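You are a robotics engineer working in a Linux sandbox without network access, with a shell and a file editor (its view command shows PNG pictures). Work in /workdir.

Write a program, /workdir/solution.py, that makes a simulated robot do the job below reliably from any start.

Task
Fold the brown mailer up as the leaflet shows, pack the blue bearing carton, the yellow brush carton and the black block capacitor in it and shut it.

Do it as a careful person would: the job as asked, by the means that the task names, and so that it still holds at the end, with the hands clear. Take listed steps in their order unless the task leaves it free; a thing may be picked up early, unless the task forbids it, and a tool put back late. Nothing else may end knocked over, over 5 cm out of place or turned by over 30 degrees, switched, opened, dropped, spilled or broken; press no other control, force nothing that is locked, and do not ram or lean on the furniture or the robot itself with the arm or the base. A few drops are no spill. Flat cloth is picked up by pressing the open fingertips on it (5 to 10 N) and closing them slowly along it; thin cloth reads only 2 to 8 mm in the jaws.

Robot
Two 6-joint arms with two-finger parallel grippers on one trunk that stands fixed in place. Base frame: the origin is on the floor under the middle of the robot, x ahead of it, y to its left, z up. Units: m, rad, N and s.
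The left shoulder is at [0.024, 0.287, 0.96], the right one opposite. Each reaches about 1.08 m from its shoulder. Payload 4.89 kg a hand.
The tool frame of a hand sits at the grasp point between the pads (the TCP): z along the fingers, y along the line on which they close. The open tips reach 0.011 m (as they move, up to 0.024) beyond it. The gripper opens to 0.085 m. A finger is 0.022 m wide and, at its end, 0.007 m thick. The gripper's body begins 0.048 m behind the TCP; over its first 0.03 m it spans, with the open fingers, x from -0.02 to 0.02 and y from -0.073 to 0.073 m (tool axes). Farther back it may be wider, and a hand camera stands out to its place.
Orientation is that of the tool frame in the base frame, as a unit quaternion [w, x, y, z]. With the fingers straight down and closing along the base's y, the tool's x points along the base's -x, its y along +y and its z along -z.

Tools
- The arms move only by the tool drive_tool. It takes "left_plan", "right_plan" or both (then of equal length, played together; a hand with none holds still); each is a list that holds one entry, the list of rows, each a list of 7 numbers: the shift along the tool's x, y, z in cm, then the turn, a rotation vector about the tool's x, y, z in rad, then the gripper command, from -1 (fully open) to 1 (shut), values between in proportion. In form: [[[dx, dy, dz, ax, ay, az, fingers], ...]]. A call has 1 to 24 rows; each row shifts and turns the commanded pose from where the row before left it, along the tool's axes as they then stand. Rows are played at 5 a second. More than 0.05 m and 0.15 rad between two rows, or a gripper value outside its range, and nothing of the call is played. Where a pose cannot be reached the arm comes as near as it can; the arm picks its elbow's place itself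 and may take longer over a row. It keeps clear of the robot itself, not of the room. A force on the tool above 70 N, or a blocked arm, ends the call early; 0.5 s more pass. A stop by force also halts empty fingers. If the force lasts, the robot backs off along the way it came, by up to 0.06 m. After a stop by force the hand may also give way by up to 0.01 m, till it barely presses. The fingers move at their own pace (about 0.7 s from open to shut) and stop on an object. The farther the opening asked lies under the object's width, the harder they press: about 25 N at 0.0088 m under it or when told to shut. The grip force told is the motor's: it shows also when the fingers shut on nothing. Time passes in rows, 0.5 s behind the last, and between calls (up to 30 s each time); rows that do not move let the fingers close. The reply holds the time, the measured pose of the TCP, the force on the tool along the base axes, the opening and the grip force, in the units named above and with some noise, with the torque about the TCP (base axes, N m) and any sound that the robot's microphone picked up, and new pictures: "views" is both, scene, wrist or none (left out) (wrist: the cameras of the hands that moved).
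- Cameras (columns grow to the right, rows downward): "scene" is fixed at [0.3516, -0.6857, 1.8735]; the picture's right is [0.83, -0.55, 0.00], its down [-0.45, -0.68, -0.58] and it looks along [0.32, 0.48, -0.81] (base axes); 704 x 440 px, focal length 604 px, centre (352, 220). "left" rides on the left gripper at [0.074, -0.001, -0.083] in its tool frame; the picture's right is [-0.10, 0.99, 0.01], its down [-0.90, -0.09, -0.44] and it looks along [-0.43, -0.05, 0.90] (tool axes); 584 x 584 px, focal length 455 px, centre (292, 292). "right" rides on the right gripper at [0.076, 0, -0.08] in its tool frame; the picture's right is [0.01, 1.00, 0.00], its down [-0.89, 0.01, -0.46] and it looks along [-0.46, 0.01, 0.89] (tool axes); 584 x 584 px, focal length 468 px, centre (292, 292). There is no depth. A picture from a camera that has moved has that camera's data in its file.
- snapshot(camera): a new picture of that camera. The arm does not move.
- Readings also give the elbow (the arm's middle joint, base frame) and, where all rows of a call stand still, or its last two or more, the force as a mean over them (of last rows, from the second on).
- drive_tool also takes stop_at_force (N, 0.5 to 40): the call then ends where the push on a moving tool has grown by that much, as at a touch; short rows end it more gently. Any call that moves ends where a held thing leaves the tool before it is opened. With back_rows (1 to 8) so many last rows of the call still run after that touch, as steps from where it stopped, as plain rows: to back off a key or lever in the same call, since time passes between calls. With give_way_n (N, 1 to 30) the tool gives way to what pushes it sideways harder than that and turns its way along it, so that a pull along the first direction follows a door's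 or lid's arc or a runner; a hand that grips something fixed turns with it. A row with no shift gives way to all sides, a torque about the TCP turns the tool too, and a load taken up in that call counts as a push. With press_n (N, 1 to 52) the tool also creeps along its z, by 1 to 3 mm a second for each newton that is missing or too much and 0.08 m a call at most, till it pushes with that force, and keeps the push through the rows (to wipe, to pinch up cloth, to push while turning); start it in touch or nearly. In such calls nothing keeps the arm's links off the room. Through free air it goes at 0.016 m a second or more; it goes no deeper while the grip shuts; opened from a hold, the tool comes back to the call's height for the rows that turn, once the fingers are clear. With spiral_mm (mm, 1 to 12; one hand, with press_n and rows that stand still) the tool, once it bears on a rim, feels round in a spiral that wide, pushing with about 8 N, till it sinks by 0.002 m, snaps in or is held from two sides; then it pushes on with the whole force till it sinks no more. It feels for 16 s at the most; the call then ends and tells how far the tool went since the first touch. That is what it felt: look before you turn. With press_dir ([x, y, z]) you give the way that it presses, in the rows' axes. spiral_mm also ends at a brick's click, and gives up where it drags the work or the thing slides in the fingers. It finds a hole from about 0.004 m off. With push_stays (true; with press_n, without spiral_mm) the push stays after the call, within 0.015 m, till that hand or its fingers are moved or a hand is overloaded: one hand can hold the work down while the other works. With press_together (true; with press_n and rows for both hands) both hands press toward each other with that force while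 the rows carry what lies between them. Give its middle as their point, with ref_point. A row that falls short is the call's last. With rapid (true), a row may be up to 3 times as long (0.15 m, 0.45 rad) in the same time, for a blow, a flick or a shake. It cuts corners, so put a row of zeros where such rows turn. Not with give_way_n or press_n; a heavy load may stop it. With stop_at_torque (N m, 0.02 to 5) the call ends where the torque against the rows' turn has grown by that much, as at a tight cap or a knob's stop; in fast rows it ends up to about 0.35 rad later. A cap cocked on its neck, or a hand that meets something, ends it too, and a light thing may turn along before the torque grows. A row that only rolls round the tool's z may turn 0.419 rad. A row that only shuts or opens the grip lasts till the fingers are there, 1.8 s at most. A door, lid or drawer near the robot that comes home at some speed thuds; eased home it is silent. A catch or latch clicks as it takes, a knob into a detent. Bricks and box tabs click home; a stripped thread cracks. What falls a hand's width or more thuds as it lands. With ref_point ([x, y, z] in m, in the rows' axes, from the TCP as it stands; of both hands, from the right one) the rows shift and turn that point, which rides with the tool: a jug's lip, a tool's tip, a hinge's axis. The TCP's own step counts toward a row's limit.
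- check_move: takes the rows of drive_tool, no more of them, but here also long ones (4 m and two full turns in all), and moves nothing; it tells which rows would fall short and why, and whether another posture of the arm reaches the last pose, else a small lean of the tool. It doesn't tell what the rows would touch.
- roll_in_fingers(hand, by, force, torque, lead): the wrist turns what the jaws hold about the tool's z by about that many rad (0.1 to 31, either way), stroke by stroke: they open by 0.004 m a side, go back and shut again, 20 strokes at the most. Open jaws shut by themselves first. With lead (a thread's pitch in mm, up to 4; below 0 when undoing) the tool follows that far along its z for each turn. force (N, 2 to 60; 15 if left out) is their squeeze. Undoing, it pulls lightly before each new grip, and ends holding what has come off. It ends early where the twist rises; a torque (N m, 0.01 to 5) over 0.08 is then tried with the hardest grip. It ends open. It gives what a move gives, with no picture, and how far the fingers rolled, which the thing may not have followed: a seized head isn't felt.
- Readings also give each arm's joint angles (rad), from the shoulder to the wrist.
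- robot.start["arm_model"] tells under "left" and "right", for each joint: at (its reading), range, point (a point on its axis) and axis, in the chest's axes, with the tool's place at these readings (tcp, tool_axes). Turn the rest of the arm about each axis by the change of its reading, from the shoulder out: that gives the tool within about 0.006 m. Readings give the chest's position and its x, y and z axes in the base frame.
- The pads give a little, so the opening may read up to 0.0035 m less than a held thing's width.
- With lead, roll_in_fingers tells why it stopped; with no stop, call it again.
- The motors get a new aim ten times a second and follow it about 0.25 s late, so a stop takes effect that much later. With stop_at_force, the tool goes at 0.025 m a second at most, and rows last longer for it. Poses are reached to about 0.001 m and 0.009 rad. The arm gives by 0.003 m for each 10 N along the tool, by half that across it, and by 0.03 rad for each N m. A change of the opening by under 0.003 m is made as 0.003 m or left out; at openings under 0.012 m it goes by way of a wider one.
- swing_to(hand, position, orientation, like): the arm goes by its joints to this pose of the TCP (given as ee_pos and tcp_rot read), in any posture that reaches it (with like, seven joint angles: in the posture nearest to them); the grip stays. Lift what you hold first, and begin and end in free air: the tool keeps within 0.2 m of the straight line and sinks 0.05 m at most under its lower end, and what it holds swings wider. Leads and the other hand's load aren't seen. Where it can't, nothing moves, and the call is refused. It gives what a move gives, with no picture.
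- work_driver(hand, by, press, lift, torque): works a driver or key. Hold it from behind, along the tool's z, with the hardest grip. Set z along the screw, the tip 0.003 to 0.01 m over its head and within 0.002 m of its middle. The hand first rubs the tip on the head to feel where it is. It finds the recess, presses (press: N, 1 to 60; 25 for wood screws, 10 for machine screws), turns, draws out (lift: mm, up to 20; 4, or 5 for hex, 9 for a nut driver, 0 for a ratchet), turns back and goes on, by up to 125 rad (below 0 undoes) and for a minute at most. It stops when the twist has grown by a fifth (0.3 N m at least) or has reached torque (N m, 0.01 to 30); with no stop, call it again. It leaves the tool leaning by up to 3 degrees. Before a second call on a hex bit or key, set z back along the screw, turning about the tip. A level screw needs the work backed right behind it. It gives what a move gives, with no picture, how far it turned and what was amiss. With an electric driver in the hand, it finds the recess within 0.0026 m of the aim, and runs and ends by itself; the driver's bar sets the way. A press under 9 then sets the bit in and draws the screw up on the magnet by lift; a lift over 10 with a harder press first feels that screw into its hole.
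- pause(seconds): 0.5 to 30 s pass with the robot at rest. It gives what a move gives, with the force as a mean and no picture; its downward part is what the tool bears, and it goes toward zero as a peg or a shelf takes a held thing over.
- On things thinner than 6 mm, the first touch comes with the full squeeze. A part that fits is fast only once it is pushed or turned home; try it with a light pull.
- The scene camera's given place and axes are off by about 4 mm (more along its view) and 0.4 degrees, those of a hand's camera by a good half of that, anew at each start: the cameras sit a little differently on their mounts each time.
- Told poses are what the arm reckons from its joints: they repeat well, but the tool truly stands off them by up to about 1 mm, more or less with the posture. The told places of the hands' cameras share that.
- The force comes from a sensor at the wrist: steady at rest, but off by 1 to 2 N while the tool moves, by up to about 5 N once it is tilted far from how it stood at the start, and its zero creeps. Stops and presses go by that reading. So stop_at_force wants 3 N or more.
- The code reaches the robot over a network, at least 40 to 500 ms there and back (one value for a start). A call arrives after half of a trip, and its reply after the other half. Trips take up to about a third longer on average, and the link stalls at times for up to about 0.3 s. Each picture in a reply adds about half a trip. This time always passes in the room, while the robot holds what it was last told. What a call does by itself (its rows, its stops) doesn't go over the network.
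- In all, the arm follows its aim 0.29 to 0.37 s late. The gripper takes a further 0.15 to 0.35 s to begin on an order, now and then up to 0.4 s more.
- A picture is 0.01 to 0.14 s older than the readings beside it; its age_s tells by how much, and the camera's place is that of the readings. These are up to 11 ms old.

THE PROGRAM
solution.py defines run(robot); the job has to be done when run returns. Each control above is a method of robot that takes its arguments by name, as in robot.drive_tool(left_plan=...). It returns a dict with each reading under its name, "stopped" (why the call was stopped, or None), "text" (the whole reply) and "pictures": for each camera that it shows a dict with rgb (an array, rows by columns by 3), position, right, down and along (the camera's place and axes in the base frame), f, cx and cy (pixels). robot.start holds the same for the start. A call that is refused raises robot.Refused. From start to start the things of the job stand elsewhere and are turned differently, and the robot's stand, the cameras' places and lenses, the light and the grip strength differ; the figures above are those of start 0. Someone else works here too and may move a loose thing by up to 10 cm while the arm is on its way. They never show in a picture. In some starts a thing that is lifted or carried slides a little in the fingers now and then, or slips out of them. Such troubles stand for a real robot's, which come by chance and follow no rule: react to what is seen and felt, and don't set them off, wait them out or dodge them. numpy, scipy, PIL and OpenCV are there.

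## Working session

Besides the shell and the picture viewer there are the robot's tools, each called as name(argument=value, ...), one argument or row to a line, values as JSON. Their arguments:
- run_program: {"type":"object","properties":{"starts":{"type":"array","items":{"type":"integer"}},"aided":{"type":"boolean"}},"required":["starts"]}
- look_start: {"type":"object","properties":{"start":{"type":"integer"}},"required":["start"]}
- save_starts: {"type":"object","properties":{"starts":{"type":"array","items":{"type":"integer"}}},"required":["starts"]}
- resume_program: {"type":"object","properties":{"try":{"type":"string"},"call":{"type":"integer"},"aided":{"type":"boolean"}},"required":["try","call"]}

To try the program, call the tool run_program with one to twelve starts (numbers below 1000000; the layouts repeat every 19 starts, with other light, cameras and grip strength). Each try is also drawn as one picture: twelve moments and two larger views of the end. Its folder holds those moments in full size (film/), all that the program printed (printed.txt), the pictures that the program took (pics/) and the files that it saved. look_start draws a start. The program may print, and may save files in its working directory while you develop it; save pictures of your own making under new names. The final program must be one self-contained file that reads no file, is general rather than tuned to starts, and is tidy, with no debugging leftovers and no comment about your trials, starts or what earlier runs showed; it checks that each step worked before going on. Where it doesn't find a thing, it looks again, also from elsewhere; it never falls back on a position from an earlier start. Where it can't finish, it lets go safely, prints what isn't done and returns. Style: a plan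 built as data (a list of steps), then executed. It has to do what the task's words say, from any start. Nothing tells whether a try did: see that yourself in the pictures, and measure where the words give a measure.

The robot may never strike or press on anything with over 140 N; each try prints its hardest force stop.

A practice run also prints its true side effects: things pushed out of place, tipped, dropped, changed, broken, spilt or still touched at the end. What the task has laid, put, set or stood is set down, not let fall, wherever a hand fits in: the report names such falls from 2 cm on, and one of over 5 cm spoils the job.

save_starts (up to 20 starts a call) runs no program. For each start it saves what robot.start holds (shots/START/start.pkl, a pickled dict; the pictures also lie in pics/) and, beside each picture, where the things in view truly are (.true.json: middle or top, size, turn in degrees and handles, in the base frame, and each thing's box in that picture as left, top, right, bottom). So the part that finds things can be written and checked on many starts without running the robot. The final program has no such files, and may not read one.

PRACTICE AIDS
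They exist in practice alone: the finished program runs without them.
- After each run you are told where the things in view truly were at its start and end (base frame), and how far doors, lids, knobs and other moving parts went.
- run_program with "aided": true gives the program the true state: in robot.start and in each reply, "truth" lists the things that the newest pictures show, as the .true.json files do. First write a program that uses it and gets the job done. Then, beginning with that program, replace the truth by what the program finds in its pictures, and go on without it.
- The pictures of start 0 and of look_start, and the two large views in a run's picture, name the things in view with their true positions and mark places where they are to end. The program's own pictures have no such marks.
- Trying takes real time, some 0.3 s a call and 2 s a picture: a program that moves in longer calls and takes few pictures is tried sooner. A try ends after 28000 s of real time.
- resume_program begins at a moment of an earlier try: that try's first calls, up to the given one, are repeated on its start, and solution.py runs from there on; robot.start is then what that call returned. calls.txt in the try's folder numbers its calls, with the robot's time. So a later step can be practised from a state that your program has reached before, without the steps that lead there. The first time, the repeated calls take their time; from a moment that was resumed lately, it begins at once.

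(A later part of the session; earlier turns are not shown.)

View /tmp/a.png

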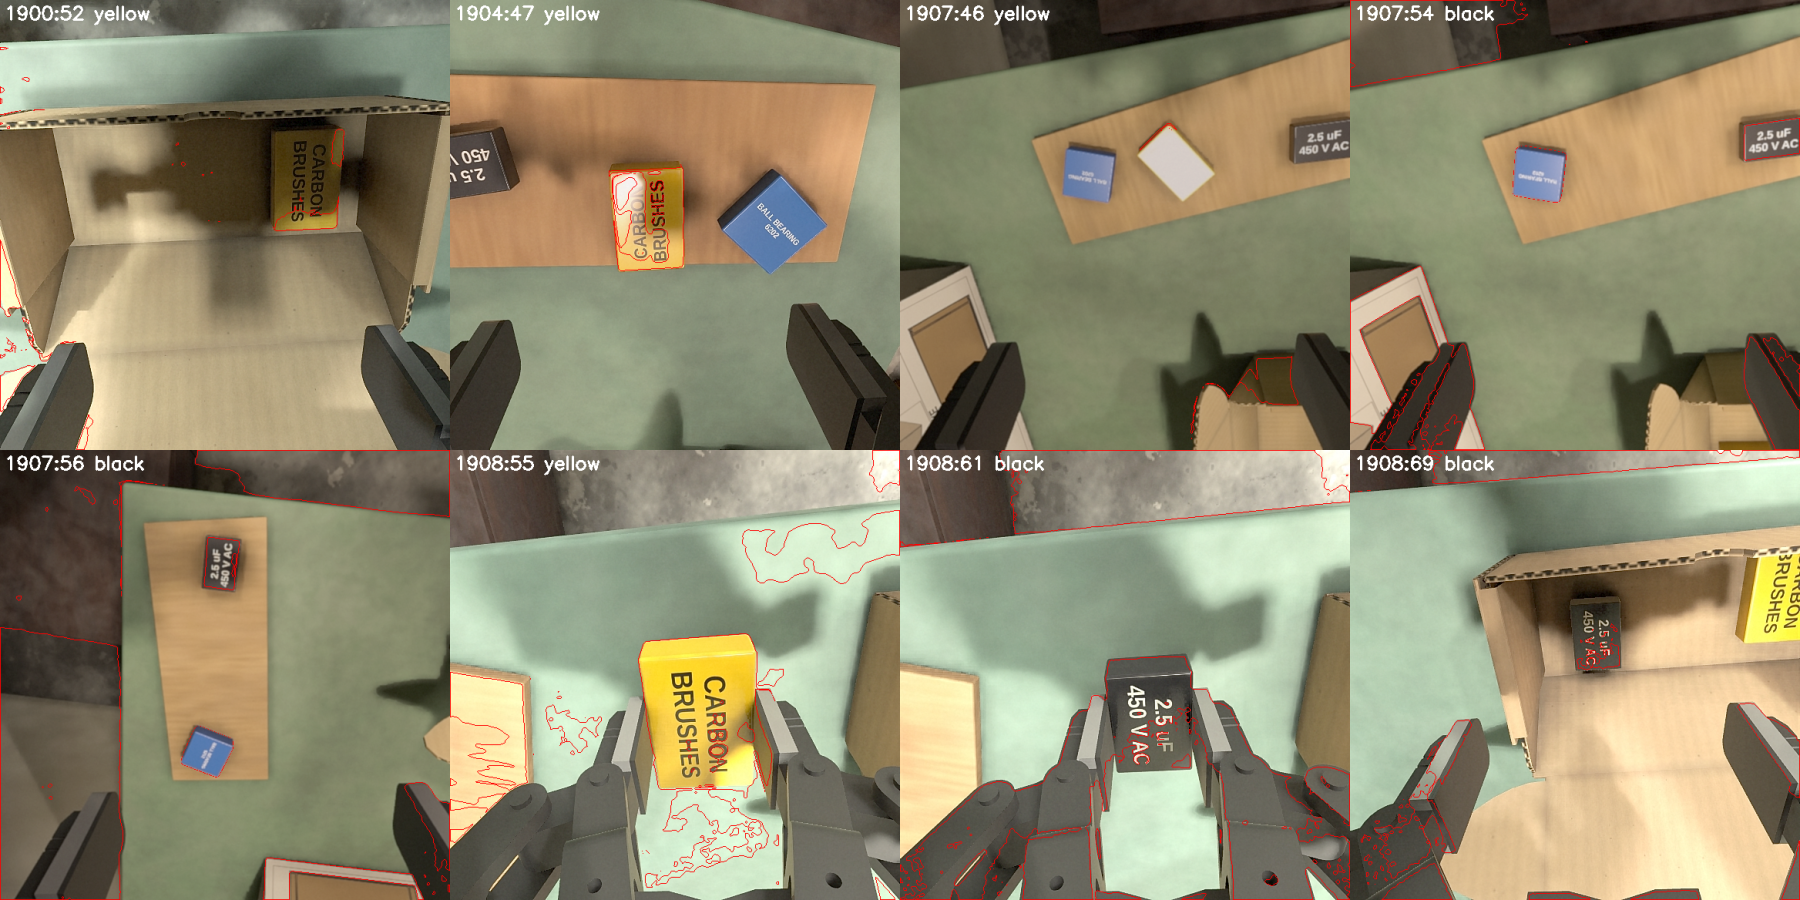

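```bash
cd /workdir && wc -l dev/p*.py && cat dev/p3.py
```

```text
  164 dev/p1.py
  232 dev/p2.py
  139 dev/p3.py
  180 dev/p4.py
  704 dev/p5.py
   17 dev/pan.py
 1436 total


# ---------------------------------------------------------------- seeing the table and the things

BOARD_HEIGHT = 9.5
THING_HEIGHT = 16
THING_SIZES = 27, 67    # the least width and the greatest length

Block = namedtuple('Block', 'frame length width')


def plane(frame, us, vs, z):
    """A grid of places in a frame."""
    return apply(frame, np.stack(np.meshgrid(us, vs, z, indexing='ij'), -1)[:, :, 0])


def brownness(view, places, mailer=None):
    """0 where the table shows and 1 on card or wood; NaN where the hand or the given mailer is in the way."""
    hidden = view.hidden | (cv2.dilate(coverage(view, mailer.panel_frames()), np.ones((9, 9))) if mailer else 0)
    card, table = view.camera.card[0], view.camera.table[0]
    pixels = view.pixels(places)
    seen = view.shows(pixels) & (sample(np.uint8(hidden), pixels) == 0)
    return np.where(seen, (sample(view.tint, pixels)[..., 0] - table) / (card - table), np.nan)


def find_table_edge(views, mailer):
    """A frame on the table's front edge, before the mailer, with u pointing into the table; or None."""
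    us, vs = np.arange(-290, 70, 2), np.arange(-450, 330, 6)
    lines = []
    for yaw in np.arange(-20, 20.1, .5):
        frame = standing(*mailer.frame[:3, 3], yaw)
        brown = np.hstack([brownness(view, plane(frame, us, vs, 0), mailer) for view in views])
        ends = (brown[:-8] > .3) & (brown[3:-5] > .25) & (brown[5:-3] < .25) & (brown[8:] < .25)
        lines.append((ends.sum(1).max(), frame @ shift(us[4 + ends.sum(1).argmax()], 0, 0)))
    score, edge = max(lines, key=lambda line: line[0])
    return edge if score > 15 else None


def find_board_edge(view, mailer, edge):
    """Where the board begins in the table's front part, as v in the frame of the table's edge; or None."""
    vs = np.arange(-120, -480, -3)
    wood = brownness(view, plane(edge, np.arange(10, 215, 3), vs, BOARD_HEIGHT), mailer) > .75
    board = cv2.morphologyEx(np.uint8(wood), cv2.MORPH_OPEN, np.ones((4, 4))).sum(0) > 3
    return vs[board.argmax()] if board.any() else None


def shades(view, places):
    """Logarithmic colours at a grid of places, in which a step is the same in light and in shadow."""
    pixels = view.pixels(places)
    seen = view.shows(pixels) & (sample(np.uint8(view.hidden), pixels) == 0)
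    return np.where(seen[..., None], np.log(sample(view.colour, pixels) + 10), np.nan)


def hues(view, places):
    """Brown, from table (0) to card (1); cool, from yellow (below 0) to blue; and lightness."""
    shade = shades(view, places)
    odd, warm = shade[..., ::2] - shade[..., 1:2] - view.camera.table, view.camera.card - view.camera.table
    return odd @ warm / norm(warm) ** 2, odd @ (-warm[1], warm[0]) / norm(warm), shade[..., 1]


def ground(view, places):
    """Where the bare table shows, and where wood or card."""
    brown, cool, _ = hues(view, places)
    return (abs(brown) < .3) & (abs(cool) < .12), (brown > .7) & (abs(cool + .1) < .22)


def likely_blocks(view, floor, us, vs):
    """Frames on this part of a floor that have straight edges on four sides, the clearest first."""
    middle = floor @ shift(np.mean(us), np.mean(vs), 0)
    radius = np.hypot(np.ptp(us), np.ptp(vs)) / 2 + 35
    line = np.arange(-radius, radius, 2)
    to_one_side = np.uint8(np.arange(-34, 35, 2) > 12)[:, None]
    found = []
    for yaw in range(0, 90, 6):
        frame = middle @ turn(0, 0, yaw)
        plan = shades(view, plane(frame, line, line, THING_HEIGHT))
        sides = []
        for quarter in range(4):
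            steps = np.nan_to_num(norm(np.gradient(np.rot90(plan, quarter), axis=0), axis=-1))
            sides.append(np.rot90(cv2.dilate(cv2.erode(steps, np.ones((1, 10))), to_one_side), -quarter))
        score = cv2.GaussianBlur(np.prod(np.maximum(sides, 0), 0) ** .25, (0, 0), 2)
        for i, j in np.argwhere((score == cv2.dilate(score, np.ones((15, 15)))) & (score > .06)):
            spot = frame @ shift(line[i], line[j], 0)
            u, v, _ = apply(inv(floor), spot[:3, 3])
            if us[0] < u < us[1] and vs[0] < v < vs[1]:
                found.append((score[i, j], spot))
    spots = []
    for _, spot in sorted(found, key=lambda entry: -entry[0]):
        spots += [spot] if all(distance(spot, better) > 20 for better in spots) else []
    return spots[:15]


def side_profile(view, facing, reaches, span):
    """How clearly a block's straight side shows at each of these distances ahead of a frame."""
    outermost = 0 if apply(inv(facing), view.frame[:3, 3])[0] > reaches.mean() else THING_HEIGHT
    vs = np.linspace(-.35, .35, 15) * span
    profile = 0
    for z in (THING_HEIGHT, outermost):
        inside, outside = (shades(view, plane(facing, reaches + step, vs, z)) for step in (-1, 1))
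        profile += np.sort(np.nan_to_num(norm(outside - inside, axis=-1)))[:, 2] ** .5 / 2
    bare_inside, bare_outside = (np.any(ground(view, plane(facing, reaches + step, vs, z)), 0).mean(1)
                                 for step, z in ((-2.5, THING_HEIGHT), (2.5, outermost)))
    return profile ** 2 * (.2 + .8 * bare_outside) * (1 - .5 * bare_inside)


def fit_sides(view, block, play):
    """Look for a block's four sides near where they are given; returns it and how clear its edges are."""
    sides, clarity = [], 1
    for yaw, size, span in ((0, block.length, block.width), (90, block.width, block.length)):
        reaches = size / 2 + np.arange(-play, play + .1, .5)
        pairs = np.outer(*(side_profile(view, block.frame @ turn(0, 0, yaw + flip), reaches, span) for flip in (0, 180)))
        sizes = np.add.outer(reaches, reaches)
        pairs *= (sizes >= THING_SIZES[0]) & (sizes <= THING_SIZES[1])
        sides += [reaches[i] for i in np.unravel_index(pairs.argmax(), pairs.shape)]
        clarity *= pairs.max() ** .25
    ahead, behind, left, right = sides
    frame = block.frame @ shift((ahead - behind) / 2, (left - right) / 2, 0)
    return Block(frame, ahead + behind, left + right), clarity


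def fit_block(view, spot):
    block = Block(spot, 38, 38)
    for yaws, play in ((np.arange(-6, 7, 2), 18), (np.arange(-4, 5), 6), (np.arange(-2, 3), 3)):
        fits = [fit_sides(view, block._replace(frame=block.frame @ turn(0, 0, yaw)), play) for yaw in yaws]
        block, clarity = max(fits, key=lambda fit: fit[1])
    if block.length < block.width:
        block = Block(block.frame @ turn(0, 0, 90), block.width, block.length)
    return block, clarity


def appearance(view, block):
    """A block's colour, or None if glare hides it, and the shares of table and of wood around it."""
    rim = np.pad(np.zeros((7, 7), bool), 1, constant_values=True)
    top, around = (plane(block.frame, *(np.linspace(-.5, .5, 9) * (size + more) for size in block[1:]), z)[rim][None]
                   for more, z in ((-6, THING_HEIGHT), (30, THING_HEIGHT / 2)))
    brown, cool, light = np.nanmedian(hues(view, top), (1, 2))
    dark = light < np.nanmedian(hues(view, around)[2]) - .2
    colour = 'blue' if brown < -.25 else 'yellow' if cool < -.3 else 'black' if dark and cool > 0 else None
    return colour, *np.mean(ground(view, around), (1, 2))
```

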